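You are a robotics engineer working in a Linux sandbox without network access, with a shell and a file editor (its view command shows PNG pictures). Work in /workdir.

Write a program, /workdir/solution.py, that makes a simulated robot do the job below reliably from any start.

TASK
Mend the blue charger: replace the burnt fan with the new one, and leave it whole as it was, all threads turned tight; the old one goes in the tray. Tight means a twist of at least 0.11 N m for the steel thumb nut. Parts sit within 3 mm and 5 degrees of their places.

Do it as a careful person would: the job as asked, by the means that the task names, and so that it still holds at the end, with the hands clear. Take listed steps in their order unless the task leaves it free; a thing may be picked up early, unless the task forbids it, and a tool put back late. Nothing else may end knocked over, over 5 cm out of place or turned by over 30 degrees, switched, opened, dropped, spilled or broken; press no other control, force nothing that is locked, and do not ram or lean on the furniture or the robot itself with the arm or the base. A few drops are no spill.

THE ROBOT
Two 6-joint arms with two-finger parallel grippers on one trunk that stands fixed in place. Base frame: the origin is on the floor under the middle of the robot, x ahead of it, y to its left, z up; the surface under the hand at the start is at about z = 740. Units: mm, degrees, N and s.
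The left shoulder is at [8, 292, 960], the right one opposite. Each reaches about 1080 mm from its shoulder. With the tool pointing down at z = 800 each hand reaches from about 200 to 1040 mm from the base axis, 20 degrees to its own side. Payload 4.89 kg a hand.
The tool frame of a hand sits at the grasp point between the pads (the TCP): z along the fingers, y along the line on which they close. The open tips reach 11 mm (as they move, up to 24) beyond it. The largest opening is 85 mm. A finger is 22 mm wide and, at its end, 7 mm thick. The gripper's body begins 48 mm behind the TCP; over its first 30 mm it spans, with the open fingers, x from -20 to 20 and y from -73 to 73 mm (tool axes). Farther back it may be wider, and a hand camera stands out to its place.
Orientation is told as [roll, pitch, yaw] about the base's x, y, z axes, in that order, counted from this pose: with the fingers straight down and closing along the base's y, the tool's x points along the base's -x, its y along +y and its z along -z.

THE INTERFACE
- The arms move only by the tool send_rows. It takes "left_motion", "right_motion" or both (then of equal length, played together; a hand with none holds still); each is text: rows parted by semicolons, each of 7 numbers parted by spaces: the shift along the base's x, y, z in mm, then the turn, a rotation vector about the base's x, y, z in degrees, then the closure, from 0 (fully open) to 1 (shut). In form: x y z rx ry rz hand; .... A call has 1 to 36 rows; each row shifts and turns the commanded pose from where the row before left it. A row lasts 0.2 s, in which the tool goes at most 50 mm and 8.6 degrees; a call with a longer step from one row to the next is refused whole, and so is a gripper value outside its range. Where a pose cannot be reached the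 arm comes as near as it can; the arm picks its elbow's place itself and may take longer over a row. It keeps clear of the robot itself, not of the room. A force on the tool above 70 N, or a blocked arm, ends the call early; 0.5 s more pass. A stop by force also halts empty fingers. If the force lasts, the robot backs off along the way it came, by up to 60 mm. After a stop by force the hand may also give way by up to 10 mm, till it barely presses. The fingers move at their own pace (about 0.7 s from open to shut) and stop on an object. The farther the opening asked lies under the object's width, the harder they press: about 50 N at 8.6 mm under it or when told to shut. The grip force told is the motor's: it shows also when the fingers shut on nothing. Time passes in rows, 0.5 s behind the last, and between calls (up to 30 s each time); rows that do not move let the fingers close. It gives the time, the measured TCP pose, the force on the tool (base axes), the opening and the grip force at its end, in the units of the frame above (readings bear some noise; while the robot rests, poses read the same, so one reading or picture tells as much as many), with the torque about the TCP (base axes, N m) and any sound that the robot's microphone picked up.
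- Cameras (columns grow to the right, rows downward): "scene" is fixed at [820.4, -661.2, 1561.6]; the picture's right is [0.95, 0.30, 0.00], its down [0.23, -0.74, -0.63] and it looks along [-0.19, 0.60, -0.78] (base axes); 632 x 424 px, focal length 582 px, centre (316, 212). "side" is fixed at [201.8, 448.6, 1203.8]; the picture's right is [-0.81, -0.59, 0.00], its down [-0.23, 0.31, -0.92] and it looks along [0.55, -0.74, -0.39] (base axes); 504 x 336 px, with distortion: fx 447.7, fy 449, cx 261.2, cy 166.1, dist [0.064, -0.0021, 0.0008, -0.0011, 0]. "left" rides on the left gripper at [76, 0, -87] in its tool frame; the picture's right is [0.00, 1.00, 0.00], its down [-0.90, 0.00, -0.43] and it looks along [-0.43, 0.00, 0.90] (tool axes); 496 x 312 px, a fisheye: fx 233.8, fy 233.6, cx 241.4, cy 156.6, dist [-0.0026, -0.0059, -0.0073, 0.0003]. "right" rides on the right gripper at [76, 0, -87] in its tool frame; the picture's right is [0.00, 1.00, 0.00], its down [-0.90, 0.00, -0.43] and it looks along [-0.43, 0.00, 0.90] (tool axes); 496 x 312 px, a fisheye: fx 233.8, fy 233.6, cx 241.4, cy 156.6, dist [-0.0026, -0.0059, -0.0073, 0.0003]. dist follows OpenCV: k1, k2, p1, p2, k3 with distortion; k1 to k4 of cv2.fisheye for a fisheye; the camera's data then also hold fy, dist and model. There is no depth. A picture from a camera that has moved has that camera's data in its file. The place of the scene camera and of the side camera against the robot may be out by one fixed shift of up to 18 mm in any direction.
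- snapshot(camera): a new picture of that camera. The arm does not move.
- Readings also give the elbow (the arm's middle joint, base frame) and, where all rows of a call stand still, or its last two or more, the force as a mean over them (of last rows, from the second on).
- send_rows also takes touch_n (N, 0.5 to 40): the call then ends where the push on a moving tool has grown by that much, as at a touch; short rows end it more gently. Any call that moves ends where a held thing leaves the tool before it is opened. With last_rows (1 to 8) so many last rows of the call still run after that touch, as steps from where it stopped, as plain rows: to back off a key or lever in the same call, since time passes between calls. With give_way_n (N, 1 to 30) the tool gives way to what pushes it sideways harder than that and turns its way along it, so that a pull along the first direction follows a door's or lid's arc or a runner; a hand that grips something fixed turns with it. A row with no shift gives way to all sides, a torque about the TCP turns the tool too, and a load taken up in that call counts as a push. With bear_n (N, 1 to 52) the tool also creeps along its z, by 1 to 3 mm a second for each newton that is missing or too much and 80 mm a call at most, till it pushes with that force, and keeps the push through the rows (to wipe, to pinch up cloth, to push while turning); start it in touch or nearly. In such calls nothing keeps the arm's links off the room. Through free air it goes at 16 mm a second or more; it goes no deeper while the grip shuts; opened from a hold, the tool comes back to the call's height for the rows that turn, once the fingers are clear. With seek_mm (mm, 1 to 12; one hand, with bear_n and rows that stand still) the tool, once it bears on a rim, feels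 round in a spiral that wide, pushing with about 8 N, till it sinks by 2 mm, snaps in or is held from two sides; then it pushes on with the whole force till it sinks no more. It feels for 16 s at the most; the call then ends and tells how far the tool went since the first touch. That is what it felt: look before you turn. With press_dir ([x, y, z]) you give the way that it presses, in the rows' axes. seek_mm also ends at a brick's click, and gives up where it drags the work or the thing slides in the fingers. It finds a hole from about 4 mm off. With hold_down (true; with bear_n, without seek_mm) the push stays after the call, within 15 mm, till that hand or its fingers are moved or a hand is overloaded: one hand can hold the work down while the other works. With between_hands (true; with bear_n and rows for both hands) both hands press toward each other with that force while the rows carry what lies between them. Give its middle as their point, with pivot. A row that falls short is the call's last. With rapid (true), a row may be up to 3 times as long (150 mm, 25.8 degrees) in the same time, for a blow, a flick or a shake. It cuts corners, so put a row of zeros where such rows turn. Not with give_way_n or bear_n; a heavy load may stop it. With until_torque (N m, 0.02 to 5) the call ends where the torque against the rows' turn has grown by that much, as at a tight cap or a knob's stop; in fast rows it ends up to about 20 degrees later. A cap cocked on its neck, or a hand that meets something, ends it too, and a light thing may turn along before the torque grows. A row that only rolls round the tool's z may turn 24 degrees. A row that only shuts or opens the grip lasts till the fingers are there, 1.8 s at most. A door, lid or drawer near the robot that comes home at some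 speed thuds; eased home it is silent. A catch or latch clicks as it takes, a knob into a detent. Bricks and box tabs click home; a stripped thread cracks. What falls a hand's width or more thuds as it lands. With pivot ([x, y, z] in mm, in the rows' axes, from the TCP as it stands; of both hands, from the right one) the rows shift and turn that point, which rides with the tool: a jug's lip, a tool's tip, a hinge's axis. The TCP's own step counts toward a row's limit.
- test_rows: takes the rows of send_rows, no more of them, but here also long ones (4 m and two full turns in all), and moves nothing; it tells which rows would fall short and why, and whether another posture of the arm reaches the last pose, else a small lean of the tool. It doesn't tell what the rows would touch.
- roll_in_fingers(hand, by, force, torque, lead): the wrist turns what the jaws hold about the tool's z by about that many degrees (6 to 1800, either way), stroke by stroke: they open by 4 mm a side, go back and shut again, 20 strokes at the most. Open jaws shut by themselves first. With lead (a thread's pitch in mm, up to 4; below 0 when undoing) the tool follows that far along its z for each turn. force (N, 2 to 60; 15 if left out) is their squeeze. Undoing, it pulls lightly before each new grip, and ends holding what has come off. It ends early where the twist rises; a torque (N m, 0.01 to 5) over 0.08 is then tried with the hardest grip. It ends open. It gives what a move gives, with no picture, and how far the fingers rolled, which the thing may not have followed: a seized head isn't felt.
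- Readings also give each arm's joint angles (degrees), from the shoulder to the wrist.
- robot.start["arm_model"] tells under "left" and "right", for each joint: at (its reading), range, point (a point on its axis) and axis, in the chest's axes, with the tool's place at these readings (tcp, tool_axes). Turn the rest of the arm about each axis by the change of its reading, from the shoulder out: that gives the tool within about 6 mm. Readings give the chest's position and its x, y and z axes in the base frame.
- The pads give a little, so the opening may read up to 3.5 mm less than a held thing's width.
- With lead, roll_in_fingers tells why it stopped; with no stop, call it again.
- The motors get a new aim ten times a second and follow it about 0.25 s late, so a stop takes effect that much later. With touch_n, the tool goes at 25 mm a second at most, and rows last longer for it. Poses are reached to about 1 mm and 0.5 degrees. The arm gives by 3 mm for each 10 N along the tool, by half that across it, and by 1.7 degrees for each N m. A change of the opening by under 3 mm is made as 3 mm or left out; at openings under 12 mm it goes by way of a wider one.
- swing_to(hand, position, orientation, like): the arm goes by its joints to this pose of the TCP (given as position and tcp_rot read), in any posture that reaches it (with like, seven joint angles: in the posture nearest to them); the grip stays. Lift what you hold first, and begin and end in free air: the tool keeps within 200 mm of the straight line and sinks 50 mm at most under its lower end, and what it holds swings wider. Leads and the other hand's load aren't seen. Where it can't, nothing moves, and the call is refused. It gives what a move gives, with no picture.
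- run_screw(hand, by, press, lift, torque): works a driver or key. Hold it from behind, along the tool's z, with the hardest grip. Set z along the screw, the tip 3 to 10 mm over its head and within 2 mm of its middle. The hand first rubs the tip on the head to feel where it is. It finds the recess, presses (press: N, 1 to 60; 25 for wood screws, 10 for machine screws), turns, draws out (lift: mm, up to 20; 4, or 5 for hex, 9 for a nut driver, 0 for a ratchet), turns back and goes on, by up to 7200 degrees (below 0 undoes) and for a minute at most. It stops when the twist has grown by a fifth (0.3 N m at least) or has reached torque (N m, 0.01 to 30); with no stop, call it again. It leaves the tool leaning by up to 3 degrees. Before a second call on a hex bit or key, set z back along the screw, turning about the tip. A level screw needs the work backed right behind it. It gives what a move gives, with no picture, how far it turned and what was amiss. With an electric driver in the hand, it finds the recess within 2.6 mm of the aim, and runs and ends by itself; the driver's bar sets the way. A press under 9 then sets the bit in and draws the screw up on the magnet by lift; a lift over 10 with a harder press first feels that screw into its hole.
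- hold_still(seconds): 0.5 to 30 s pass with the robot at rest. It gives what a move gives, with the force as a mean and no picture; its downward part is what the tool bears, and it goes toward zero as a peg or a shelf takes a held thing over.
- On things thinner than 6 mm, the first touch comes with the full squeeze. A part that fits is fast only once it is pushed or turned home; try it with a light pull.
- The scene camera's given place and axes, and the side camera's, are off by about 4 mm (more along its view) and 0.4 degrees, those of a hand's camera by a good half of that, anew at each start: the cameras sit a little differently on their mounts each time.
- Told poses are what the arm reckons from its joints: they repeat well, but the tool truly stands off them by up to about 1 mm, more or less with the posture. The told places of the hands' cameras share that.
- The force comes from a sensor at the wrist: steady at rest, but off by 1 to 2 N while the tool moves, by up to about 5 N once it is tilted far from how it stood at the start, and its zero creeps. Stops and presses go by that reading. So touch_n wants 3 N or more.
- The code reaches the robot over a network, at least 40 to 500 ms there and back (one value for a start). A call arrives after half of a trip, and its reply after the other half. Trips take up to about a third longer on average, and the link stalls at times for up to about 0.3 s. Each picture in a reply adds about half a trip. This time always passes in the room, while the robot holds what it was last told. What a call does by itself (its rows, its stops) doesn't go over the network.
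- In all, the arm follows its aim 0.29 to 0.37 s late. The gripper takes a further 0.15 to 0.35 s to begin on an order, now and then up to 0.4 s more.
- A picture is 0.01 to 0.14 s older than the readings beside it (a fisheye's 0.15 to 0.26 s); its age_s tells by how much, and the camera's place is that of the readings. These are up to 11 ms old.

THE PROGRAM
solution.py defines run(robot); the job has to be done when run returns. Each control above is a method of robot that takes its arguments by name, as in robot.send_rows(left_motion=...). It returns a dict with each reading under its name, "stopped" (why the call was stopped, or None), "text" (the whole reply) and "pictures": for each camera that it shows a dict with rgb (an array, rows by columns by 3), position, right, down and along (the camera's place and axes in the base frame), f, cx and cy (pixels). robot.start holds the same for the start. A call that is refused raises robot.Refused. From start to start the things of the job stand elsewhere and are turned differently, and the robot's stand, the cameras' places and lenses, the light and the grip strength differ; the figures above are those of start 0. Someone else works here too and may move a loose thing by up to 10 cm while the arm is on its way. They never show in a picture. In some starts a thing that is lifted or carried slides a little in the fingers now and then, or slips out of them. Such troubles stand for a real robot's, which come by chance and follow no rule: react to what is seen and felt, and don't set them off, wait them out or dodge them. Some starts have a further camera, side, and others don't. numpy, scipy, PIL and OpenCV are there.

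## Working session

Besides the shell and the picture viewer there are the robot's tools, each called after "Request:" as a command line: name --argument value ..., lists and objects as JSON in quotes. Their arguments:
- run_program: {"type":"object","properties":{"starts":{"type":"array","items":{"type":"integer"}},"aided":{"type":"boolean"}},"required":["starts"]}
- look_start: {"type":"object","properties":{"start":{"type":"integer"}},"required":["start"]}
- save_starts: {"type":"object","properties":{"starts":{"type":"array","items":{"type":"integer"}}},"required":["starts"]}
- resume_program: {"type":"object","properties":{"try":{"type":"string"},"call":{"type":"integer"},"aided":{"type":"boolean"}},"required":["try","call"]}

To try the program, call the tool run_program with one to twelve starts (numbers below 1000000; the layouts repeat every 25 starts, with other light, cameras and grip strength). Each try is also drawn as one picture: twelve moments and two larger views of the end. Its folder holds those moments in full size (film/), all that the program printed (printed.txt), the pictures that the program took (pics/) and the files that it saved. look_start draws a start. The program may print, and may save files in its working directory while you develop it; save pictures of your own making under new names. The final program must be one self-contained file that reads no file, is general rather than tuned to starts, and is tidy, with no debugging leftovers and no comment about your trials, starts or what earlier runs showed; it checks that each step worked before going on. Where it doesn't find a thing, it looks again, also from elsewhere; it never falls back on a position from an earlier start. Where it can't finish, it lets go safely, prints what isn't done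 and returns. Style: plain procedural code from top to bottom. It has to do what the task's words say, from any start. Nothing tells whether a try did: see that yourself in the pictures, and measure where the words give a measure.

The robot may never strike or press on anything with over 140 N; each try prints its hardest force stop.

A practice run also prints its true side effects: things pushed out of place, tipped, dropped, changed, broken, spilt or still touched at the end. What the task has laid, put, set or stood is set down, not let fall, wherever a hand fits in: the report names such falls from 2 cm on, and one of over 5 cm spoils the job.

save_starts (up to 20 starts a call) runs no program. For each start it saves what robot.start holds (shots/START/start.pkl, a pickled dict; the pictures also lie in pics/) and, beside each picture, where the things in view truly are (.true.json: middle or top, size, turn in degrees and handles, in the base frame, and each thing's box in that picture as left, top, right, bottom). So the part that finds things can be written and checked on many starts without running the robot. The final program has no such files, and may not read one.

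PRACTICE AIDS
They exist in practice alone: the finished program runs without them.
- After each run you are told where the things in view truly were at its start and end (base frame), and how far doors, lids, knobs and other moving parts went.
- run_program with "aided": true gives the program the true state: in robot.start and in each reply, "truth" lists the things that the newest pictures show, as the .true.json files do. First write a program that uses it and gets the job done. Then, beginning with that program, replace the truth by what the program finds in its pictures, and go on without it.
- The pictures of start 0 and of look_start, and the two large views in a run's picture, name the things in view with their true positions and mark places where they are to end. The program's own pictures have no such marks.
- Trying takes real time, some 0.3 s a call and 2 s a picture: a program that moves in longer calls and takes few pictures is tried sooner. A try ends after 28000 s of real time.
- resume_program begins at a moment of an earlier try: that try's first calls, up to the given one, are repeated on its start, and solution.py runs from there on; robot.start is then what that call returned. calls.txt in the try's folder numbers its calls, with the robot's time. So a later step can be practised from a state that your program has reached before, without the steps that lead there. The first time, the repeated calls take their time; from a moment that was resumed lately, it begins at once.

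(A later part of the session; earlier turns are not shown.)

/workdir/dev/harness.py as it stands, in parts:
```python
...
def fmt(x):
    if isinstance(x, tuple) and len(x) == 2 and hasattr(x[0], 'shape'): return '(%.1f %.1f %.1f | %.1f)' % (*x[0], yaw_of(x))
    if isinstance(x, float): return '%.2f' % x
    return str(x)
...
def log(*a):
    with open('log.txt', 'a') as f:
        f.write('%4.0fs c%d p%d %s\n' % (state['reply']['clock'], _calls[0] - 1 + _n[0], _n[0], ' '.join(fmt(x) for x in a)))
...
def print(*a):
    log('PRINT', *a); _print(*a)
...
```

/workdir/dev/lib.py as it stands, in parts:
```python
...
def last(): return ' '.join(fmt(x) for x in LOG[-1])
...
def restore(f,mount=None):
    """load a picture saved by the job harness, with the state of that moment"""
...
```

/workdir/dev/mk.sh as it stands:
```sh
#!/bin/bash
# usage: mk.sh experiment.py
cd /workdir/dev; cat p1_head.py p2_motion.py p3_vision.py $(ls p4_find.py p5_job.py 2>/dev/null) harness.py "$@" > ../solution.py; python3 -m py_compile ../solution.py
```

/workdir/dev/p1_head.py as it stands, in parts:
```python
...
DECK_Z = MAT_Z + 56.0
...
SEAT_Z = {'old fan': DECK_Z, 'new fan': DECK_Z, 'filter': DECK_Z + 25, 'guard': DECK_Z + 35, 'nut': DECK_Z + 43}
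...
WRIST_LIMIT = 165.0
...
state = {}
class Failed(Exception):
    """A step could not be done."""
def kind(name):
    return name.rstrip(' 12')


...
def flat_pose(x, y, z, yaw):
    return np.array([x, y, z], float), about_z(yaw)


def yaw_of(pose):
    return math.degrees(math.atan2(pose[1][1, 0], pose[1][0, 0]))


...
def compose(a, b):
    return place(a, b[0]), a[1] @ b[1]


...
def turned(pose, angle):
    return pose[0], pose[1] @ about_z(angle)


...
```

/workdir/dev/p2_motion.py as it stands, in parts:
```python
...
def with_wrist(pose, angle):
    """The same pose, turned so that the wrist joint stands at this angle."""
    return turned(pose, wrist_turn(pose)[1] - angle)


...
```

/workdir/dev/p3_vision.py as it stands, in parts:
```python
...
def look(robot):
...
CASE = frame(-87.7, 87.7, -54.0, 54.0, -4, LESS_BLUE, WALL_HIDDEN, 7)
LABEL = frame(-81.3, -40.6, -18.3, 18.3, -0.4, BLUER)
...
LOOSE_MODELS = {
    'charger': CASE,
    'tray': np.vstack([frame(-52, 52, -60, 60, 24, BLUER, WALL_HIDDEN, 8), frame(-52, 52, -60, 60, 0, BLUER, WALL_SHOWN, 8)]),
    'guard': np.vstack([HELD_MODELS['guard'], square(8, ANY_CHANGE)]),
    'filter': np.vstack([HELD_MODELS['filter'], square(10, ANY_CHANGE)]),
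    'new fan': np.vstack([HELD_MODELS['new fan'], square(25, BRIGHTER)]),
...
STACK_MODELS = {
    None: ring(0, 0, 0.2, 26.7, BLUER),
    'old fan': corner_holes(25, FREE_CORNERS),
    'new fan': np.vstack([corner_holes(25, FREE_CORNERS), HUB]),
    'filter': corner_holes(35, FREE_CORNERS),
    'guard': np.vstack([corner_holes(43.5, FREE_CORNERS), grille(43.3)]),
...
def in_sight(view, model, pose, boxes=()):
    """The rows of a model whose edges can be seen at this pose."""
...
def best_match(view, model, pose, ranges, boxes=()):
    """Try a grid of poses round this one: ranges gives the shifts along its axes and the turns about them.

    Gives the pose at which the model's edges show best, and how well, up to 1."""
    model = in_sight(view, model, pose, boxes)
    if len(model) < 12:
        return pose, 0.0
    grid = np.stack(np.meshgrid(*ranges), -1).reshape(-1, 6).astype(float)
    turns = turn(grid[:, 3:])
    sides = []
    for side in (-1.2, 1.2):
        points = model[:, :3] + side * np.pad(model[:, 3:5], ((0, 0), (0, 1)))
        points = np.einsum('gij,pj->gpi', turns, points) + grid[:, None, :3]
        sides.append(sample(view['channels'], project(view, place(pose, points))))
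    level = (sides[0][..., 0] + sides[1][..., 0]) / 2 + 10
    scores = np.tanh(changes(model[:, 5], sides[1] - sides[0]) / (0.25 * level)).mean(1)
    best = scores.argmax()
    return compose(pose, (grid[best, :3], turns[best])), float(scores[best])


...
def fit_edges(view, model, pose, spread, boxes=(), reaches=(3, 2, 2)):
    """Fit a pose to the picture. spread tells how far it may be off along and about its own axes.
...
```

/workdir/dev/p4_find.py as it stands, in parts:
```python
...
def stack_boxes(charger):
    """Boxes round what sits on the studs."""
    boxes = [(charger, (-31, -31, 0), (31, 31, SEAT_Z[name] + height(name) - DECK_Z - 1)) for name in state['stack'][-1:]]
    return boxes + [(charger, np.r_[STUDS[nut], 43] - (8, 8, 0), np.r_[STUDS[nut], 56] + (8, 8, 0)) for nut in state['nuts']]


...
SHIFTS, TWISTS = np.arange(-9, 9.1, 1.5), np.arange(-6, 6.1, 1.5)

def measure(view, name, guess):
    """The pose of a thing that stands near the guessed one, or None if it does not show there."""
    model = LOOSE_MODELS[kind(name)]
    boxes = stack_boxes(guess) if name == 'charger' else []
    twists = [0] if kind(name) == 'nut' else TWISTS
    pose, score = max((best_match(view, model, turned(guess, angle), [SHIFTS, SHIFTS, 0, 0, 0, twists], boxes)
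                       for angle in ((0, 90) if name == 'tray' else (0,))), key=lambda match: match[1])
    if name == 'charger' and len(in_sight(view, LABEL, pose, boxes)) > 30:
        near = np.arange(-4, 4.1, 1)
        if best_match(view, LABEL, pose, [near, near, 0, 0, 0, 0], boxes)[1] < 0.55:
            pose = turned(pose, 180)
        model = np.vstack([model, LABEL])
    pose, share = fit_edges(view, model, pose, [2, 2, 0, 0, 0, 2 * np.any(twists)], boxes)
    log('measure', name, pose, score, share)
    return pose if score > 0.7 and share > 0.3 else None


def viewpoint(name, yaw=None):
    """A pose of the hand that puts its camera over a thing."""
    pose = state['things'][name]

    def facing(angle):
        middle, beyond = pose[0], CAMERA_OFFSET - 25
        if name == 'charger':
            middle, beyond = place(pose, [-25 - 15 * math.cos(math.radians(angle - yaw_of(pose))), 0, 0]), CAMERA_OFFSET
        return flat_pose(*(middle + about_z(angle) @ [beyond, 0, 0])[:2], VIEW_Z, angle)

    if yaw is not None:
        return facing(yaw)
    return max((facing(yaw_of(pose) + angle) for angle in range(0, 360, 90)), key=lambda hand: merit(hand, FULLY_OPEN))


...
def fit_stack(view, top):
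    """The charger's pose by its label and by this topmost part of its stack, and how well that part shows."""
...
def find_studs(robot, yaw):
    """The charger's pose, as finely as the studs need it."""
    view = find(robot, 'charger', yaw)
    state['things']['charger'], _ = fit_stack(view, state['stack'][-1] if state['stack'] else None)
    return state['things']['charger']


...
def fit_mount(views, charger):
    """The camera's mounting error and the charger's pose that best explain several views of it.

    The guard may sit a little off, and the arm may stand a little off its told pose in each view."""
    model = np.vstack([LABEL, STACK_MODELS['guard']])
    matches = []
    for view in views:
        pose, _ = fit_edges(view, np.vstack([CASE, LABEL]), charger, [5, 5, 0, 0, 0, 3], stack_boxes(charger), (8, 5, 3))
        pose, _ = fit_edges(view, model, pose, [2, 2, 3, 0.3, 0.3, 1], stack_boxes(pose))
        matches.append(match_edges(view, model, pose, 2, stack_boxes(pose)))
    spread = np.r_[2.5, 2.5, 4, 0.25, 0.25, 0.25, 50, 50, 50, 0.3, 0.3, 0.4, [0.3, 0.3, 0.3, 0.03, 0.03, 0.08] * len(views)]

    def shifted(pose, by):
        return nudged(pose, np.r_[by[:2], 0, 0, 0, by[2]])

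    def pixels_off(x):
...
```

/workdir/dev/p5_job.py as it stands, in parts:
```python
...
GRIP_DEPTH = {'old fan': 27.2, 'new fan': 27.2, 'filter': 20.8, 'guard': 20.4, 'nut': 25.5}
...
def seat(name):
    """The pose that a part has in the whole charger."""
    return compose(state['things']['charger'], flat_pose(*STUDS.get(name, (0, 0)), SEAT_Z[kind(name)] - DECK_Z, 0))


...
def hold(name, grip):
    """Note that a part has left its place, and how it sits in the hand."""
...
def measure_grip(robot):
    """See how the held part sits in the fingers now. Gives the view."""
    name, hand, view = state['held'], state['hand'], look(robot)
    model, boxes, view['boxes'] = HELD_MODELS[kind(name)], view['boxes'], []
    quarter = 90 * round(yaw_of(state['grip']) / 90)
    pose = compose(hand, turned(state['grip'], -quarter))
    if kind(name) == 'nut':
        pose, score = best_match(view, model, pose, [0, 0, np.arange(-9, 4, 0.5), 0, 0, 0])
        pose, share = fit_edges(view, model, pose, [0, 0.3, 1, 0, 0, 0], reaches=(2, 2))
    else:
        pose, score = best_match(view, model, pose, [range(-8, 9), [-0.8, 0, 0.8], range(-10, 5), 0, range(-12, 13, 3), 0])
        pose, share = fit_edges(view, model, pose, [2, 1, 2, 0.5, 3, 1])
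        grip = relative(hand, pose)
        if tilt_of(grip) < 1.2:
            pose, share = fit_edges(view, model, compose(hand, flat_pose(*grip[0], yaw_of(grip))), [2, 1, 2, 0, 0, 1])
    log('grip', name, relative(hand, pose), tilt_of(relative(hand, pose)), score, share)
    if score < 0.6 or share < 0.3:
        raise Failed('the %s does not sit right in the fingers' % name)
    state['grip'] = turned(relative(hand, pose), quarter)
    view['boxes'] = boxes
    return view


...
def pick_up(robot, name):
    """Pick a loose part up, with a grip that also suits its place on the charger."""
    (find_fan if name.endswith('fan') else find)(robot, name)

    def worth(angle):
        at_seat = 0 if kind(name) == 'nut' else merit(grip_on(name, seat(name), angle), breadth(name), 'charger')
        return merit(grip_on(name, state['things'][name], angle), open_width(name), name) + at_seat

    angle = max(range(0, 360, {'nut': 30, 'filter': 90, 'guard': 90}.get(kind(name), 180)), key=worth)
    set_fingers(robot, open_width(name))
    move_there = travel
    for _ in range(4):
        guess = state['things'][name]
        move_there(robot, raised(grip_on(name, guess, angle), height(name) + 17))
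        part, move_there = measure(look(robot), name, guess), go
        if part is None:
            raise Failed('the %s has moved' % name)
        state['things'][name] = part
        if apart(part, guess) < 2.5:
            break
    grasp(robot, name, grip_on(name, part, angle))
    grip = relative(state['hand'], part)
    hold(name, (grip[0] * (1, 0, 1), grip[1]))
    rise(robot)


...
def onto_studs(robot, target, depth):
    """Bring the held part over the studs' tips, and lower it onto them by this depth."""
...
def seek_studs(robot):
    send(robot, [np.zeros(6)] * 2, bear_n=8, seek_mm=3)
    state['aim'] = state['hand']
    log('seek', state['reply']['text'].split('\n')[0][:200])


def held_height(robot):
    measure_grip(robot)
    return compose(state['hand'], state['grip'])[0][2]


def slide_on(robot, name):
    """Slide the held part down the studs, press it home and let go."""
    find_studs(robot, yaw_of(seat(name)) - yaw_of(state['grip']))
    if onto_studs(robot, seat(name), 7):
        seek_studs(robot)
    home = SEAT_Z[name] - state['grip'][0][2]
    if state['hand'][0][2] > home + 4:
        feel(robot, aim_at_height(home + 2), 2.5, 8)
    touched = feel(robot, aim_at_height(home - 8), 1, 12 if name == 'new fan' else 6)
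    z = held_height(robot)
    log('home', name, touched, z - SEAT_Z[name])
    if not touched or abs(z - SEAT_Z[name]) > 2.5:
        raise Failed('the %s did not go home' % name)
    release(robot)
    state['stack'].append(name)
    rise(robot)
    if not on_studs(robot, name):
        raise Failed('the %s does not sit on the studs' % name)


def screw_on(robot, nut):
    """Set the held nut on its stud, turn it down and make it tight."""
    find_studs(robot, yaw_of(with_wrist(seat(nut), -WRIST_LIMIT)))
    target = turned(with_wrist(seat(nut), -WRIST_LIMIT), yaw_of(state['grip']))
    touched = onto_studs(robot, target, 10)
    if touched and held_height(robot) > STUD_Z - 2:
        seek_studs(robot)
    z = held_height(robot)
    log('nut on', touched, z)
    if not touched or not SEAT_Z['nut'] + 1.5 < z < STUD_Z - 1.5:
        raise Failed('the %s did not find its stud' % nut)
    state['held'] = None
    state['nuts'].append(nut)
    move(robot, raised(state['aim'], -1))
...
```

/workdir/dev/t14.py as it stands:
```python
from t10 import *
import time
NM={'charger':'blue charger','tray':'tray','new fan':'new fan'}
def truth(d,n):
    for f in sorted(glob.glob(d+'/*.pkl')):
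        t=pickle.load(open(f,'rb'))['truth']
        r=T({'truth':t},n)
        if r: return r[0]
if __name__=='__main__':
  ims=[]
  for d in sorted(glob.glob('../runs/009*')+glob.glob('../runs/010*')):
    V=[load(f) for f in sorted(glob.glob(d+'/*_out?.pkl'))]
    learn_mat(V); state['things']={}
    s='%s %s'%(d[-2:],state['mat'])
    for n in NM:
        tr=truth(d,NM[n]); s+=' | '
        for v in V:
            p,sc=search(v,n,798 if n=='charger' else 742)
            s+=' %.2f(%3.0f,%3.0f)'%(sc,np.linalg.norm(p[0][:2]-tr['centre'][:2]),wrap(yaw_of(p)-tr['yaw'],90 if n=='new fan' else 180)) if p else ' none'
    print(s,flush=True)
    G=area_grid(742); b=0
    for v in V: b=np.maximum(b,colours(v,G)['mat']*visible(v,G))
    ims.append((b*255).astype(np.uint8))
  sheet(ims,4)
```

View /workdir/v/a.png

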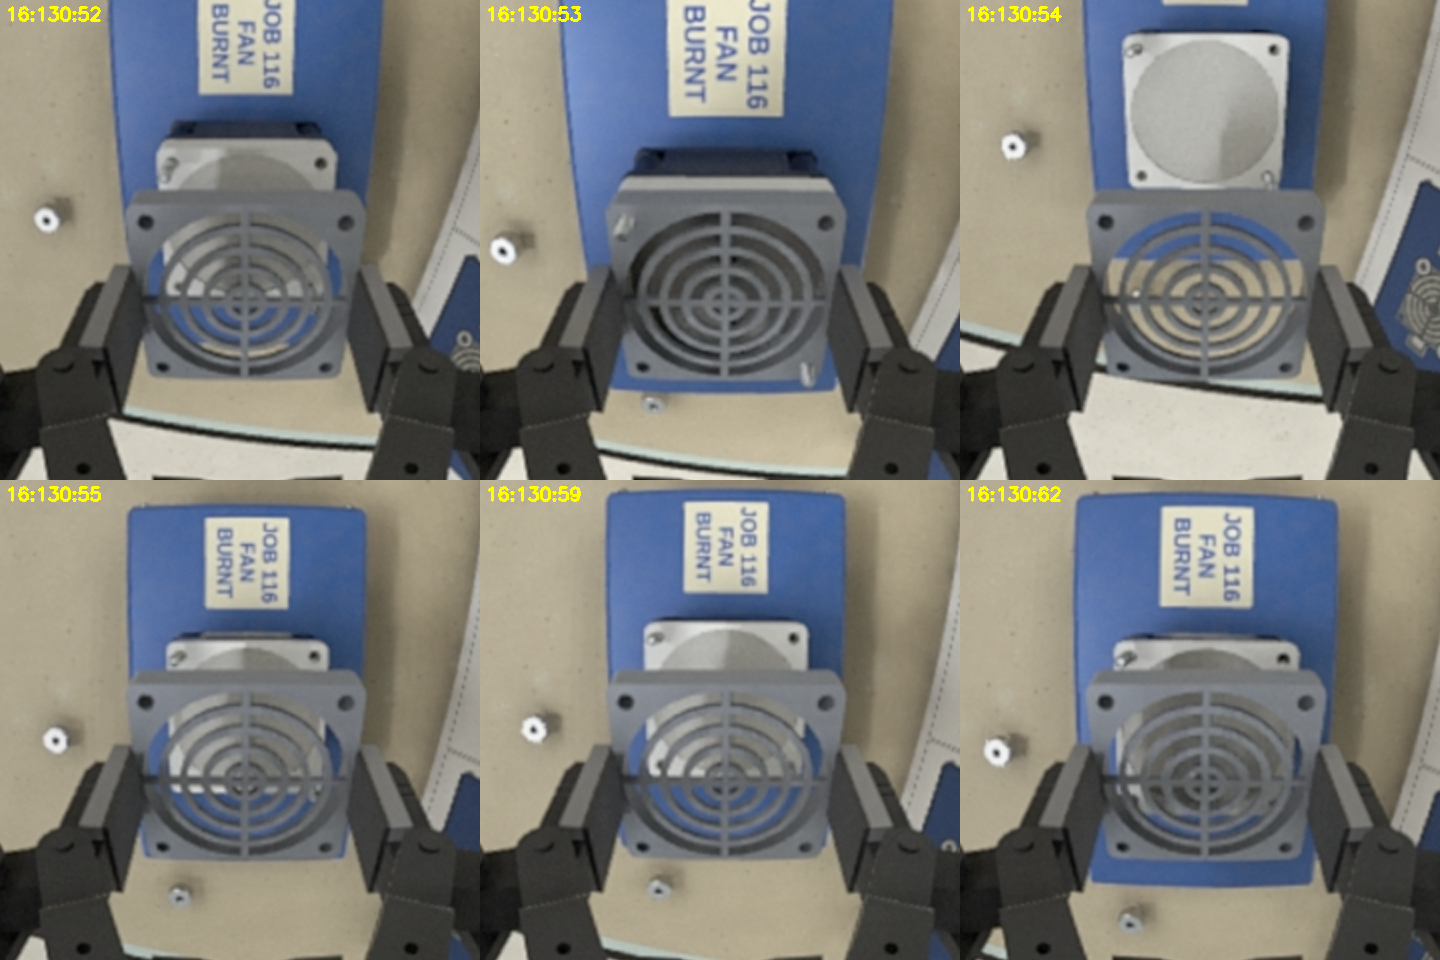

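```bash
cd /workdir/dev && python3 - <<'EOF'
s=open('p4_find.py').read()
a=s.index("def measure("); b=s.index("def viewpoint(")
s=s[:a]+'''def measure(view, name, guess):
    """The pose of a thing that stands near the guessed one, or None if it does not show there."""
    model = LOOSE_MODELS[kind(name)]
    boxes = stack_boxes(guess) if name == 'charger' else []
    ranges = [SHIFTS, SHIFTS, 0, 0, 0, 0 if kind(name) == 'nut' else TWISTS]
    pose, score = best_match(view, model, guess, ranges, boxes)
    if name == 'tray':
        pose, score = max((pose, score), best_match(view, model, turned(guess, 90), ranges), key=lambda match: match[1])
    if name == 'charger' and len(in_sight(view, LABEL, pose, boxes)) > 30:
        if best_match(view, LABEL, pose, [SHIFTS[4:-4], SHIFTS[4:-4], 0, 0, 0, 0], boxes)[1] < 0.55:
            pose, score = best_match(view, model, turned(guess, 180), ranges, boxes)
    pose, share = fit_edges(view, model, pose, [2, 2, 0, 0, 0, 0 if kind(name) == 'nut' else 2], boxes)
    log('measure', name, pose, score, share)
    return pose if score > 0.68 and share > 0.3 else None


'''+s[b:]
s=s.replace('''    state['things']['charger'], _ = fit_stack(view, state['stack'][-1] if state['stack'] else None)
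    return state['things']['charger']
''','''    charger, score = fit_stack(view, state['stack'][-1] if state['stack'] else None)
    if score < 0.5:
        raise Failed('the top of the charger does not look as it should')
    state['things']['charger'] = charger
''').replace('''"""The charger's pose, as finely as the studs need it."""''','''"""Find the charger as finely as its studs need it, with the hand at this yaw."""''')
s=s.replace("fit_edges(view, np.vstack([CASE, LABEL]), charger, [5","fit_edges(view, LOOSE_MODELS['charger'], charger, [5")
open('p4_find.py','w').write(s)
s=open('p3_vision.py').read()
s=s.replace("'charger': CASE,","'charger': np.vstack([CASE, LABEL]),")
s=s.replace("    best = scores.argmax()\n","    best = (scores - 0.002 * np.linalg.norm(grid, axis=1)).argmax()\n")
open('p3_vision.py','w').write(s)
s=open('p5_job.py').read()
s=s.replace("    pose = compose(hand, turned(state['grip'], -quarter))\n","    pose = compose(hand, flat_pose(state['grip'][0][0] * (kind(name) == 'nut'), 0, -GRIP_DEPTH[kind(name)], 0))\n")
s=s.replace("""    quarter = 90 * round(yaw_of(state['grip']) / 90)
""","""    quarter = 90 * round(yaw_of(state['grip']) / 90)
""")
s=s.replace("""    z = held_height(robot)
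    log('home', name, touched, z - SEAT_Z[name])
    if not touched or abs(z - SEAT_Z[name]) > 2.5:
""","""    view, near = look(robot), (-0.7, 0, 0.7)
    view['boxes'] = []
    pose, score = best_match(view, STACK_MODELS[name], state['things']['charger'], [near, near, np.arange(-2, 12, 0.5), 0, 0, 0])
    log('home', name, touched, state['hand'][0][2] - home, pose[0][2] - DECK_Z, score)
    if not touched or score < 0.6 or pose[0][2] > DECK_Z + 2:
""")
s=s.replace("""    (find_fan if name.endswith('fan') else find)(robot, name)
""","""    (find_fan if name.endswith('fan') else find)(robot, name)
""")
s=s.replace("""    hold(name, (grip[0] * (1, 0, 1), grip[1]))
""","""    hold(name, flat_pose(grip[0][0], 0, grip[0][2], 0 if kind(name) == 'nut' else -angle))
""")
s=s.replace("""    target = turned(with_wrist(seat(nut), -WRIST_LIMIT), yaw_of(state['grip']))
    touched = onto_studs(robot, target, 10)
""","""    touched = onto_studs(robot, with_wrist(seat(nut), -WRIST_LIMIT), 10)
""")
s=s.replace("log('seek', state['reply']['text'].split('\\n')[0][:200])","log('seek', state['hand'])")
open('p5_job.py','w').write(s)
EOF
./mk.sh; cat > t20.py <<'EOF'
from t14 import *
for r,st,ns in ((15,100,(3,19,20,22)),(15,105,(3,)),(16,101,(3,36,42,44,50,52,53,58,59,64))):
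  for n in ns:
    v=restore(pic(r,st,n)); C=state['things']['charger']
    if r==16 and n>36: C=flat_pose(657.5,-106,798,-97.3 if n%2==0 else 82.7)
    measure(v,'charger',C); print(n,fmt(C),last())
near=(-.7,0,.7)
for r,st,n,name in ((16,101,38,'new fan'),(16,101,46,'filter'),(16,101,81,'guard'),(16,149,79,'guard'),(16,130,53,'guard'),(16,130,52,'guard')):
    v=restore(pic(r,st,n)); v['boxes']=[]
    pose, score = best_match(v, STACK_MODELS[name], state['things']['charger'], [near, near, np.arange(-2, 12, 0.5), 0, 0, 0]); print(name,pose[0][2]-DECK_Z,score)
EOF
python3 t20.py; grep -h "grip nut\|down \|park" ../runs/016*/log.txt | cut -c1-110 | awk 'NR%3==0' | head -24
```

```text
3 (617.5 -150.0 798.0 | 95.0) measure charger (620.2 -149.2 798.0 | -85.7) 0.98 0.97
19 (621.5 -145.3 798.0 | -85.4) measure charger (621.9 -145.4 798.0 | -85.6) 0.98 1.00
20 (621.8 -145.3 798.0 | 94.4) measure charger (621.2 -145.2 798.0 | -85.5) 0.98 1.00
22 (621.8 -145.5 798.0 | 94.5) measure charger (621.3 -145.0 798.0 | -85.5) 0.98 1.00
3 (842.5 -7.5 798.0 | 100.0) measure charger (847.7 -4.4 798.0 | -77.5) 0.96 0.67
3 (652.5 -105.0 798.0 | 80.0) measure charger (655.9 -105.1 798.0 | -97.5) 0.97 0.98
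36 (658.2 -104.8 798.0 | -97.4) measure charger (657.9 -104.9 798.0 | -97.3) 0.98 0.99
42 (657.5 -106.0 798.0 | -97.3) measure charger (658.3 -104.8 798.0 | -97.3) 0.97 1.00
44 (657.5 -106.0 798.0 | -97.3) measure charger (658.2 -104.8 798.0 | -97.3) 0.98 1.00
50 (657.5 -106.0 798.0 | -97.3) measure charger (658.2 -105.1 798.0 | -97.3) 0.97 0.99
52 (657.5 -106.0 798.0 | -97.3) measure charger (658.2 -104.7 798.0 | -97.3) 0.97 0.99
53 (657.5 -106.0 798.0 | 82.7) measure charger (658.0 -105.4 798.0 | -97.2) 0.98 1.00
58 (657.5 -106.0 798.0 | -97.3) measure charger (658.0 -105.1 798.0 | -97.3) 0.98 1.00
59 (657.5 -106.0 798.0 | 82.7) measure charger (658.0 -106.1 798.0 | 82.8) 0.98 1.00
64 (657.5 -106.0 798.0 | -97.3) measure charger (658.3 -105.0 798.0 | -97.3) 0.97 0.99
new fan -0.49971487471054843 0.9990992546081543
filter 2.0004842124079687 0.9955011606216431
guard 0.500348730233668 0.9408896565437317
guard 0.0001715306999585664 0.9667673110961914
guard 0.5004138780785752 0.9698947072029114
guard -1.9995877746049473 0.01810641773045063
 160s c63 p14 grip nut 1 (-0.0 0.1 -25.0 | -0.0) 0.00 1.00 0.85
 270s c108 p17 grip nut 2 (-0.0 0.0 -25.7 | -0.0) 0.00 1.00 0.80
 303s c125 p20 park guard (777.5 -212.5 742.0 | -60.0) 71.97
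 359s c155 p26 down filter True (534.6 -10.2 742.8 | -164.8) 742.70
 688s c364 p85 down guard True (802.1 -37.4 742.7 | -30.2) 742.49
 160s c73 p17 grip nut 1 (-0.0 -0.3 -25.3 | -0.0) 0.00 1.00 0.70
 271s c115 p20 grip nut 2 (-0.0 0.1 -24.4 | 0.0) 0.00 1.00 0.80
 303s c132 p23 park guard (590.0 -220.0 742.0 | -120.0) 72.42
 355s c162 p29 down filter True (576.8 65.5 742.2 | -120.2) 742.14
 479s c247 p52 down new fan True (688.4 -247.3 742.3 | -120.3) 742.23
 166s c73 p17 grip nut 1 (-0.0 0.1 -25.5 | 0.0) 0.00 1.00 0.55
 270s c113 p20 grip nut 2 (-0.0 0.1 -24.6 | 0.0) 0.00 1.00 0.65
 303s c131 p23 park guard (680.0 40.0 742.0 | -120.0) 71.40
 357s c161 p29 down filter True (717.3 -210.2 742.4 | -119.9) 742.26
 533s c272 p58 down filter True (782.1 12.8 742.2 | 74.8) 742.01
 164s c66 p14 grip nut 1 (-0.0 -0.3 -26.4 | -0.0) 0.00 1.00 0.75
 287s c116 p17 grip nut 2 (-0.0 0.3 -26.2 | 0.0) 0.00 0.99 0.70
 327s c138 p20 park guard (717.5 -152.5 742.0 | -75.0) 71.93
 378s c164 p26 down filter True (674.9 158.0 742.1 | -74.9) 741.98
 142s c65 p13 grip nut 1 (-0.0 -0.1 -25.1 | -0.0) 0.00 1.00 0.75
 257s c117 p16 park nut 2 (625.0 -47.5 742.0 | 180.0) 50.45
 269s c123 p18 down nut 2 True (624.3 -47.4 741.1 | 179.8) 741.01
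 329s c165 p24 park filter (810.0 -297.5 742.0 | -90.0) 70.43
 601s c366 p81 park guard (665.0 35.0 742.0 | -120.0) 70.00
```

```bash
cd /workdir/dev && sed -i 's/pose\[0\]\[2\] > DECK_Z + 2:/pose[0][2] > DECK_Z + 2.5:/' p5_job.py && ./mk.sh
```

```text
(no output)
```

Request:
run_program --starts '[126,155,138,174,140,109]'

```text
start 126: the program ran to its end; ended at 871 s after 459 calls; force stops 0; side effects: none; picture: runs/017_start126/film.png
truly, at the start (base frame, mm): blue charger middle [657.0, -105.0, 795.0], turned -97.0 degrees; new fan middle [596.0, -268.0, 754.0], turned 53.0 degrees; white dust filter middle [657.0, -105.0, 828.0], turned -97.0 degrees; grey finger guard middle [657.0, -105.0, 837.0], turned -97.0 degrees; steel thumb nut middle [636.0, -77.0, 848.0], turned -97.0 degrees; steel thumb nut middle [679.0, -133.0, 848.0], turned -97.0 degrees; burnt fan middle [657.0, -109.0, 810.0], turned -97.0 degrees; tray top [659.0, 90.0, 746.0], turned -90.0 degrees; silver finned converter middle [644.0, 211.0, 752.0], turned 3.0 degrees; tray middle [659.0, 90.0, 754.0], turned -90.0 degrees; brown return box right side middle [626.0, 300.0, 741.0], turned to 0.0 degrees (shut 90.0, open 0.0); brown return box right front ear middle [556.0, 300.0, 741.0], turned to -0.0 degrees (shut 90.0, open 0.0); brown return box right back ear middle [693.0, 300.0, 741.0], turned to 0.0 degrees (shut 90.0, open 0.0); brown return box right lid wing middle [759.0, 310.0, 741.0], turned to 0.0 degrees (shut 90.0, open 0.0); brown return box front wall middle [557.0, 400.0, 741.0], turned to -0.0 degrees (shut 90.0, open 0.0); brown return box middle [626.0, 400.0, 741.0], turned -90.0 degrees
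truly, at the end (base frame, mm): blue charger middle [656.0, -104.0, 795.0], turned -98.0 degrees; new fan middle [656.0, -109.0, 810.0], turned -98.0 degrees; white dust filter middle [657.0, -104.0, 828.0], turned -98.0 degrees; grey finger guard middle [657.0, -104.0, 837.0], turned -98.0 degrees; steel thumb nut middle [635.0, -76.0, 848.0], turned -11.0 degrees; steel thumb nut middle [678.0, -132.0, 848.0], turned -12.0 degrees; burnt fan middle [660.0, 90.0, 758.0], turned -90.0 degrees; tray top [659.0, 90.0, 746.0], turned -90.0 degrees; tray middle [659.0, 90.0, 754.0], turned -90.0 degrees; silver finned converter middle [644.0, 211.0, 752.0], turned 3.0 degrees; brown return box right back ear middle [693.0, 300.0, 741.0], turned to 0.0 degrees (shut 90.0, open 0.0); brown return box right lid wing middle [759.0, 310.0, 741.0], turned to 0.0 degrees (shut 90.0, open 0.0); brown return box right side middle [626.0, 300.0, 741.0], turned to 0.0 degrees (shut 90.0, open 0.0); brown return box inner wall middle [513.0, 400.0, 741.0], turned to 0.0 degrees (shut 90.0, open 0.0); brown return box left front ear middle [556.0, 501.0, 741.0], turned to -0.0 degrees (shut 90.0, open 0.0); brown return box wall top middle [535.0, 400.0, 741.0], turned to -0.0 degrees (shut 90.0, open 0.0)
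truly, parts that move: brown return box right side turns from 90 (shut) to 0 (open) degrees: 0 at the start, 0 to 0 on the way, 0 at the end; brown return box right front ear turns from 90 (shut) to 0 (open) degrees: -0 at the start, -0 to -0 on the way, -0 at the end; brown return box right back ear turns from 90 (shut) to 0 (open) degrees: 0 at the start, 0 to 0 on the way, 0 at the end; brown return box right lid wing turns from 90 (shut) to 0 (open) degrees: 0 at the start, 0 to 0 on the way, 0 at the end; brown return box front wall turns from 90 (shut) to 0 (open) degrees: -0 at the start, -0 to -0 on the way, -0 at the end; brown return box inner wall turns from 90 (shut) to 0 (open) degrees: 0 at the start, 0 to 0 on the way, 0 at the end; brown return box left front ear turns from 90 (shut) to 0 (open) degrees: -0 at the start, -0 to -0 on the way, -0 at the end; brown return box wall top turns from 90 (shut) to 0 (open) degrees: -0 at the start, -0 to -0 on the way, -0 at the end
Done: the new fan is in, both nuts are tight and the burnt fan is in the tray.

start 155: the program ran to its end; ended at 818 s after 457 calls; force stops 0; side effects: none; picture: runs/017_start155/film.png
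truly, at the start (base frame, mm): blue charger middle [847.0, -6.0, 795.0], turned -78.0 degrees; new fan middle [684.0, 21.0, 754.0], turned -132.0 degrees; white dust filter middle [847.0, -6.0, 828.0], turned -78.0 degrees; grey finger guard middle [847.0, -6.0, 837.0], turned -78.0 degrees; steel thumb nut middle [817.0, 13.0, 848.0], turned -78.0 degrees; steel thumb nut middle [877.0, -25.0, 848.0], turned -78.0 degrees; burnt fan middle [848.0, -11.0, 810.0], turned -78.0 degrees; tray top [810.0, 190.0, 746.0], turned -90.0 degrees; brown return box right front ear middle [707.0, 400.0, 741.0], turned to -0.0 degrees (shut 90.0, open 0.0); silver finned converter middle [794.0, 310.0, 752.0], turned 3.0 degrees; brown return box inner wall middle [663.0, 500.0, 741.0], turned to 0.0 degrees (shut 90.0, open 0.0); brown return box right side middle [776.0, 399.0, 741.0], turned to 0.0 degrees (shut 90.0, open 0.0); brown return box wall top middle [685.0, 500.0, 741.0], turned to -0.0 degrees (shut 90.0, open 0.0); brown return box front wall middle [708.0, 500.0, 741.0], turned to -0.0 degrees (shut 90.0, open 0.0); tray middle [810.0, 190.0, 754.0], turned -90.0 degrees; brown return box middle [776.0, 500.0, 741.0], turned -90.0 degrees
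truly, at the end (base frame, mm): blue charger middle [846.0, -7.0, 795.0], turned -78.0 degrees; new fan middle [847.0, -12.0, 810.0], turned -78.0 degrees; white dust filter middle [846.0, -7.0, 828.0], turned -78.0 degrees; grey finger guard middle [846.0, -8.0, 837.0], turned -78.0 degrees; steel thumb nut middle [817.0, 13.0, 848.0], turned 28.0 degrees; steel thumb nut middle [876.0, -26.0, 848.0], turned -155.0 degrees; burnt fan middle [805.0, 187.0, 758.0], turned -91.0 degrees; tray top [809.0, 190.0, 746.0], turned -90.0 degrees; tray middle [809.0, 190.0, 754.0], turned -90.0 degrees; silver finned converter middle [794.0, 310.0, 752.0], turned 3.0 degrees; fan leaflet middle [1066.0, 34.0, 874.0], turned -87.0 degrees; brown return box right side middle [776.0, 399.0, 741.0], turned to 0.0 degrees (shut 90.0, open 0.0); brown return box right back ear middle [843.0, 400.0, 741.0], turned to 0.0 degrees (shut 90.0, open 0.0); brown return box right front ear middle [707.0, 400.0, 741.0], turned to -0.0 degrees (shut 90.0, open 0.0); brown return box right lid wing middle [909.0, 410.0, 741.0], turned to 0.0 degrees (shut 90.0, open 0.0); brown return box inner wall middle [663.0, 500.0, 741.0], turned to 0.0 degrees (shut 90.0, open 0.0)
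truly, parts that move: brown return box right front ear turns from 90 (shut) to 0 (open) degrees: -0 at the start, -0 to -0 on the way, -0 at the end; brown return box inner wall turns from 90 (shut) to 0 (open) degrees: 0 at the start, 0 to 0 on the way, 0 at the end; brown return box right side turns from 90 (shut) to 0 (open) degrees: 0 at the start, 0 to 0 on the way, 0 at the end; brown return box wall top turns from 90 (shut) to 0 (open) degrees: -0 at the start, -0 to -0 on the way, -0 at the end; brown return box front wall turns from 90 (shut) to 0 (open) degrees: -0 at the start, -0 to -0 on the way, -0 at the end; brown return box left front ear turns from 90 (shut) to 0 (open) degrees: -0 at the start, -0 to -0 on the way, -0 at the end; brown return box right back ear turns from 90 (shut) to 0 (open) degrees: 0 at the start, 0 to 0 on the way, 0 at the end; brown return box right lid wing turns from 90 (shut) to 0 (open) degrees: 0 at the start, 0 to 0 on the way, 0 at the end
Done: the new fan is in, both nuts are tight and the burnt fan is in the tray.

start 138: the program ran to its end; ended at 778 s after 420 calls; force stops 0; side effects: none; picture: runs/017_start138/film.png
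truly, at the start (base frame, mm): blue charger middle [681.0, -78.0, 795.0], turned -119.0 degrees; new fan middle [771.0, -275.0, 754.0], turned -112.0 degrees; white dust filter middle [681.0, -78.0, 828.0], turned -119.0 degrees; grey finger guard middle [681.0, -78.0, 837.0], turned -119.0 degrees; steel thumb nut middle [671.0, -44.0, 848.0], turned -119.0 degrees; steel thumb nut middle [691.0, -112.0, 848.0], turned -119.0 degrees; burnt fan middle [679.0, -82.0, 810.0], turned -119.0 degrees; tray top [710.0, 90.0, 746.0], turned -90.0 degrees; brown return box right front ear middle [607.0, 300.0, 741.0], turned to -0.0 degrees (shut 90.0, open 0.0); silver finned converter middle [694.0, 210.0, 752.0], turned 3.0 degrees; brown return box right side middle [676.0, 299.0, 741.0], turned to 0.0 degrees (shut 90.0, open 0.0); brown return box inner wall middle [563.0, 400.0, 741.0], turned to 0.0 degrees (shut 90.0, open 0.0); brown return box wall top middle [585.0, 400.0, 741.0], turned to -0.0 degrees (shut 90.0, open 0.0); brown return box front wall middle [608.0, 400.0, 741.0], turned to -0.0 degrees (shut 90.0, open 0.0); tray middle [710.0, 90.0, 754.0], turned -90.0 degrees; brown return box right back ear middle [743.0, 300.0, 741.0], turned to 0.0 degrees (shut 90.0, open 0.0)
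truly, at the end (base frame, mm): blue charger middle [681.0, -77.0, 795.0], turned -119.0 degrees; new fan middle [679.0, -81.0, 810.0], turned -119.0 degrees; white dust filter middle [681.0, -77.0, 828.0], turned -119.0 degrees; grey finger guard middle [681.0, -77.0, 837.0], turned -119.0 degrees; steel thumb nut middle [671.0, -43.0, 848.0], turned 11.0 degrees; steel thumb nut middle [691.0, -111.0, 848.0], turned -12.0 degrees; burnt fan middle [710.0, 90.0, 758.0], turned -90.0 degrees; tray top [709.0, 90.0, 746.0], turned -90.0 degrees; tray middle [709.0, 90.0, 754.0], turned -90.0 degrees; silver finned converter middle [694.0, 210.0, 752.0], turned 3.0 degrees; fan leaflet middle [990.0, -69.0, 874.0], turned -108.0 degrees; brown return box right back ear middle [743.0, 300.0, 741.0], turned to 0.0 degrees (shut 90.0, open 0.0); brown return box right lid wing middle [809.0, 310.0, 741.0], turned to 0.0 degrees (shut 90.0, open 0.0); brown return box right side middle [676.0, 299.0, 741.0], turned to 0.0 degrees (shut 90.0, open 0.0); brown return box right front ear middle [607.0, 300.0, 741.0], turned to -0.0 degrees (shut 90.0, open 0.0); brown return box inner wall middle [563.0, 400.0, 741.0], turned to 0.0 degrees (shut 90.0, open 0.0)
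truly, parts that move: brown return box right front ear turns from 90 (shut) to 0 (open) degrees: -0 at the start, -0 to -0 on the way, -0 at the end; brown return box right side turns from 90 (shut) to 0 (open) degrees: 0 at the start, 0 to 0 on the way, 0 at the end; brown return box inner wall turns from 90 (shut) to 0 (open) degrees: 0 at the start, 0 to 0 on the way, 0 at the end; brown return box wall top turns from 90 (shut) to 0 (open) degrees: -0 at the start, -0 to -0 on the way, -0 at the end; brown return box front wall turns from 90 (shut) to 0 (open) degrees: -0 at the start, -0 to -0 on the way, -0 at the end; brown return box right back ear turns from 90 (shut) to 0 (open) degrees: 0 at the start, 0 to 0 on the way, 0 at the end; brown return box left front ear turns from 90 (shut) to 0 (open) degrees: -0 at the start, -0 to -0 on the way, -0 at the end; brown return box left side turns from 90 (shut) to 0 (open) degrees: 0 at the start, 0 to 0 on the way, 0 at the end
Done: the new fan is in, both nuts are tight and the burnt fan is in the tray.

start 174: the program ran to its end; ended at 859 s after 443 calls; force stops 0; side effects: none; picture: runs/017_start174/film.png
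truly, at the start (base frame, mm): blue charger middle [713.0, -154.0, 795.0], turned -104.0 degrees; new fan middle [618.0, -315.0, 754.0], turned 159.0 degrees; white dust filter middle [713.0, -154.0, 828.0], turned -104.0 degrees; grey finger guard middle [713.0, -154.0, 837.0], turned -104.0 degrees; steel thumb nut middle [695.0, -123.0, 848.0], turned -104.0 degrees; steel thumb nut middle [731.0, -184.0, 848.0], turned -104.0 degrees; burnt fan middle [712.0, -158.0, 810.0], turned -104.0 degrees; tray top [875.0, -174.0, 746.0], turned 161.0 degrees
truly, at the end (base frame, mm): blue charger middle [711.0, -155.0, 795.0], turned -105.0 degrees; new fan middle [710.0, -159.0, 810.0], turned -105.0 degrees; white dust filter middle [711.0, -154.0, 828.0], turned -105.0 degrees; grey finger guard middle [711.0, -155.0, 837.0], turned -105.0 degrees; steel thumb nut middle [694.0, -124.0, 848.0], turned -62.0 degrees; steel thumb nut middle [729.0, -185.0, 848.0], turned -34.0 degrees; burnt fan middle [875.0, -173.0, 758.0], turned 161.0 degrees; tray top [875.0, -174.0, 746.0], turned 161.0 degrees; fan leaflet middle [1090.0, -148.0, 874.0], turned -84.0 degrees; tray middle [875.0, -174.0, 754.0], turned 161.0 degrees; brown return box inner wall middle [613.0, 350.0, 741.0], turned to 0.0 degrees (shut 90.0, open 0.0); brown return box left front ear middle [656.0, 451.0, 741.0], turned to -0.0 degrees (shut 90.0, open 0.0); brown return box wall top middle [635.0, 350.0, 741.0], turned to -0.0 degrees (shut 90.0, open 0.0); brown return box front wall middle [657.0, 350.0, 741.0], turned to -0.0 degrees (shut 90.0, open 0.0); brown return box left side middle [726.0, 451.0, 741.0], turned to 0.0 degrees (shut 90.0, open 0.0)
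truly, parts that move: brown return box inner wall turns from 90 (shut) to 0 (open) degrees: 0 at the start, 0 to 0 on the way, 0 at the end; brown return box left front ear turns from 90 (shut) to 0 (open) degrees: -0 at the start, -0 to -0 on the way, -0 at the end; brown return box wall top turns from 90 (shut) to 0 (open) degrees: -0 at the start, -0 to -0 on the way, -0 at the end; brown return box front wall turns from 90 (shut) to 0 (open) degrees: -0 at the start, -0 to -0 on the way, -0 at the end; brown return box left side turns from 90 (shut) to 0 (open) degrees: 0 at the start, 0 to 0 on the way, 0 at the end; brown return box right front ear turns from 90 (shut) to 0 (open) degrees: -0 at the start, -0 to -0 on the way, -0 at the end; brown return box right side turns from 90 (shut) to 0 (open) degrees: 0 at the start, 0 to 0 on the way, 0 at the end; brown return box right back ear turns from 90 (shut) to 0 (open) degrees: 0 at the start, 0 to 0 on the way, 0 at the end
Done: the new fan is in, both nuts are tight and the burnt fan is in the tray.

start 140: the program ran to its end; ended at 944 s after 463 calls; force stops 0; side effects: none; picture: runs/017_start140/film.png
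truly, at the start (base frame, mm): blue charger middle [883.0, -64.0, 795.0], turned -123.0 degrees; new fan middle [728.0, -75.0, 754.0], turned -150.0 degrees; white dust filter middle [883.0, -64.0, 828.0], turned -123.0 degrees; grey finger guard middle [883.0, -64.0, 837.0], turned -123.0 degrees; steel thumb nut middle [876.0, -29.0, 848.0], turned -123.0 degrees; steel thumb nut middle [891.0, -98.0, 848.0], turned -123.0 degrees; burnt fan middle [881.0, -68.0, 810.0], turned -123.0 degrees; tray top [810.0, 140.0, 746.0], turned -90.0 degrees; brown return box right front ear middle [707.0, 350.0, 741.0], turned to -0.0 degrees (shut 90.0, open 0.0); brown return box inner wall middle [663.0, 450.0, 741.0], turned to 0.0 degrees (shut 90.0, open 0.0); silver finned converter middle [794.0, 260.0, 752.0], turned 3.0 degrees; brown return box wall top middle [685.0, 450.0, 741.0], turned to -0.0 degrees (shut 90.0, open 0.0); brown return box right side middle [776.0, 349.0, 741.0], turned to 0.0 degrees (shut 90.0, open 0.0); brown return box front wall middle [708.0, 450.0, 741.0], turned to -0.0 degrees (shut 90.0, open 0.0); brown return box middle [776.0, 450.0, 741.0], turned -90.0 degrees; brown return box right back ear middle [843.0, 350.0, 741.0], turned to 0.0 degrees (shut 90.0, open 0.0)
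truly, at the end (base frame, mm): blue charger middle [877.0, -69.0, 795.0], turned -122.0 degrees; new fan middle [874.0, -72.0, 810.0], turned -122.0 degrees; white dust filter middle [876.0, -69.0, 828.0], turned -121.0 degrees; grey finger guard middle [876.0, -69.0, 837.0], turned -122.0 degrees; steel thumb nut middle [868.0, -35.0, 848.0], turned 7.0 degrees; steel thumb nut middle [885.0, -104.0, 848.0], turned 19.0 degrees; burnt fan middle [809.0, 139.0, 758.0], turned -90.0 degrees; tray top [809.0, 140.0, 746.0], turned -90.0 degrees; tray middle [809.0, 140.0, 754.0], turned -90.0 degrees; silver finned converter middle [794.0, 260.0, 752.0], turned 3.0 degrees; brown return box right side middle [776.0, 349.0, 741.0], turned to 0.0 degrees (shut 90.0, open 0.0); brown return box right back ear middle [843.0, 350.0, 741.0], turned to 0.0 degrees (shut 90.0, open 0.0); brown return box right front ear middle [707.0, 350.0, 741.0], turned to -0.0 degrees (shut 90.0, open 0.0); fan leaflet middle [1143.0, -13.0, 874.0], turned -82.0 degrees; brown return box right lid wing middle [909.0, 360.0, 741.0], turned to 0.0 degrees (shut 90.0, open 0.0); brown return box inner wall middle [663.0, 450.0, 741.0], turned to 0.0 degrees (shut 90.0, open 0.0)
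truly, parts that move: brown return box right front ear turns from 90 (shut) to 0 (open) degrees: -0 at the start, -0 to -0 on the way, -0 at the end; brown return box inner wall turns from 90 (shut) to 0 (open) degrees: 0 at the start, 0 to 0 on the way, 0 at the end; brown return box wall top turns from 90 (shut) to 0 (open) degrees: -0 at the start, -0 to -0 on the way, -0 at the end; brown return box right side turns from 90 (shut) to 0 (open) degrees: 0 at the start, 0 to 0 on the way, 0 at the end; brown return box front wall turns from 90 (shut) to 0 (open) degrees: -0 at the start, -0 to -0 on the way, -0 at the end; brown return box right back ear turns from 90 (shut) to 0 (open) degrees: 0 at the start, 0 to 0 on the way, 0 at the end; brown return box left front ear turns from 90 (shut) to 0 (open) degrees: -0 at the start, -0 to -0 on the way, -0 at the end; brown return box right lid wing turns from 90 (shut) to 0 (open) degrees: 0 at the start, 0 to 0 on the way, 0 at the end
Mishap: the filter did not go home.
Done: the new fan is in, both nuts are tight and the burnt fan is in the tray.

start 109: the program ran to its end; ended at 847 s after 434 calls; force stops 0; side effects: none; picture: runs/017_start109/film.png
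truly, at the start (base frame, mm): blue charger middle [824.0, -26.0, 795.0], turned -48.0 degrees; new fan middle [582.0, -191.0, 754.0], turned 3.0 degrees; white dust filter middle [824.0, -26.0, 828.0], turned -48.0 degrees; grey finger guard middle [824.0, -26.0, 837.0], turned -48.0 degrees; steel thumb nut middle [789.0, -25.0, 848.0], turned -48.0 degrees; steel thumb nut middle [859.0, -28.0, 848.0], turned -48.0 degrees; burnt fan middle [827.0, -30.0, 810.0], turned -48.0 degrees; tray top [619.0, 41.0, 746.0], turned -10.0 degrees; silver finned converter middle [694.0, 310.0, 752.0], turned 3.0 degrees; tray middle [619.0, 41.0, 754.0], turned -10.0 degrees; brown return box right front ear middle [607.0, 400.0, 741.0], turned to -0.0 degrees (shut 90.0, open 0.0); brown return box right side middle [676.0, 399.0, 741.0], turned to 0.0 degrees (shut 90.0, open 0.0); brown return box right back ear middle [743.0, 400.0, 741.0], turned to 0.0 degrees (shut 90.0, open 0.0); brown return box inner wall middle [563.0, 500.0, 741.0], turned to 0.0 degrees (shut 90.0, open 0.0); brown return box wall top middle [585.0, 500.0, 741.0], turned to -0.0 degrees (shut 90.0, open 0.0); brown return box front wall middle [608.0, 500.0, 741.0], turned to -0.0 degrees (shut 90.0, open 0.0)
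truly, at the end (base frame, mm): blue charger middle [820.0, -28.0, 795.0], turned -45.0 degrees; new fan middle [824.0, -32.0, 810.0], turned -45.0 degrees; white dust filter middle [820.0, -29.0, 828.0], turned -45.0 degrees; grey finger guard middle [820.0, -42.0, 837.0], turned -46.0 degrees; steel thumb nut middle [737.0, -97.0, 749.0], turned -33.0 degrees; steel thumb nut middle [785.0, -151.0, 749.0], turned -17.0 degrees; burnt fan middle [618.0, 41.0, 758.0], turned -11.0 degrees; tray top [619.0, 41.0, 746.0], turned -10.0 degrees; fan leaflet middle [1076.0, 31.0, 874.0], turned -89.0 degrees; silver finned converter middle [694.0, 310.0, 752.0], turned 3.0 degrees; brown return box right lid wing middle [809.0, 410.0, 741.0], turned to 0.0 degrees (shut 90.0, open 0.0); brown return box right back ear middle [743.0, 400.0, 741.0], turned to 0.0 degrees (shut 90.0, open 0.0); brown return box inner wall middle [563.0, 500.0, 741.0], turned to 0.0 degrees (shut 90.0, open 0.0); brown return box wall top middle [585.0, 500.0, 741.0], turned to -0.0 degrees (shut 90.0, open 0.0); brown return box front wall middle [608.0, 500.0, 741.0], turned to -0.0 degrees (shut 90.0, open 0.0); brown return box right front ear middle [607.0, 400.0, 741.0], turned to -0.0 degrees (shut 90.0, open 0.0)
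truly, parts that move: brown return box right front ear turns from 90 (shut) to 0 (open) degrees: -0 at the start, -0 to -0 on the way, -0 at the end; brown return box right side turns from 90 (shut) to 0 (open) degrees: 0 at the start, 0 to 0 on the way, 0 at the end; brown return box right back ear turns from 90 (shut) to 0 (open) degrees: 0 at the start, 0 to 0 on the way, 0 at the end; brown return box inner wall turns from 90 (shut) to 0 (open) degrees: 0 at the start, 0 to 0 on the way, 0 at the end; brown return box wall top turns from 90 (shut) to 0 (open) degrees: -0 at the start, -0 to -0 on the way, -0 at the end; brown return box front wall turns from 90 (shut) to 0 (open) degrees: -0 at the start, -0 to -0 on the way, -0 at the end; brown return box left front ear turns from 90 (shut) to 0 (open) degrees: -0 at the start, -0 to -0 on the way, -0 at the end; brown return box left side turns from 90 (shut) to 0 (open) degrees: 0 at the start, 0 to 0 on the way, 0 at the end
Mishap: the new fan has moved.
Mishap: the guard did not go home.
Mishap: the hand met something on its way.
Mishap: the guard slipped out of the fingers.
Mishap: the guard is not to be found.
Mishap: the hand could not reach its aim.
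Mishap: the hand could not reach its aim.
Stopped: the guard could not be brought to its place. Not done: put the guard back, screw the first nut tight, screw the second nut tight.
```

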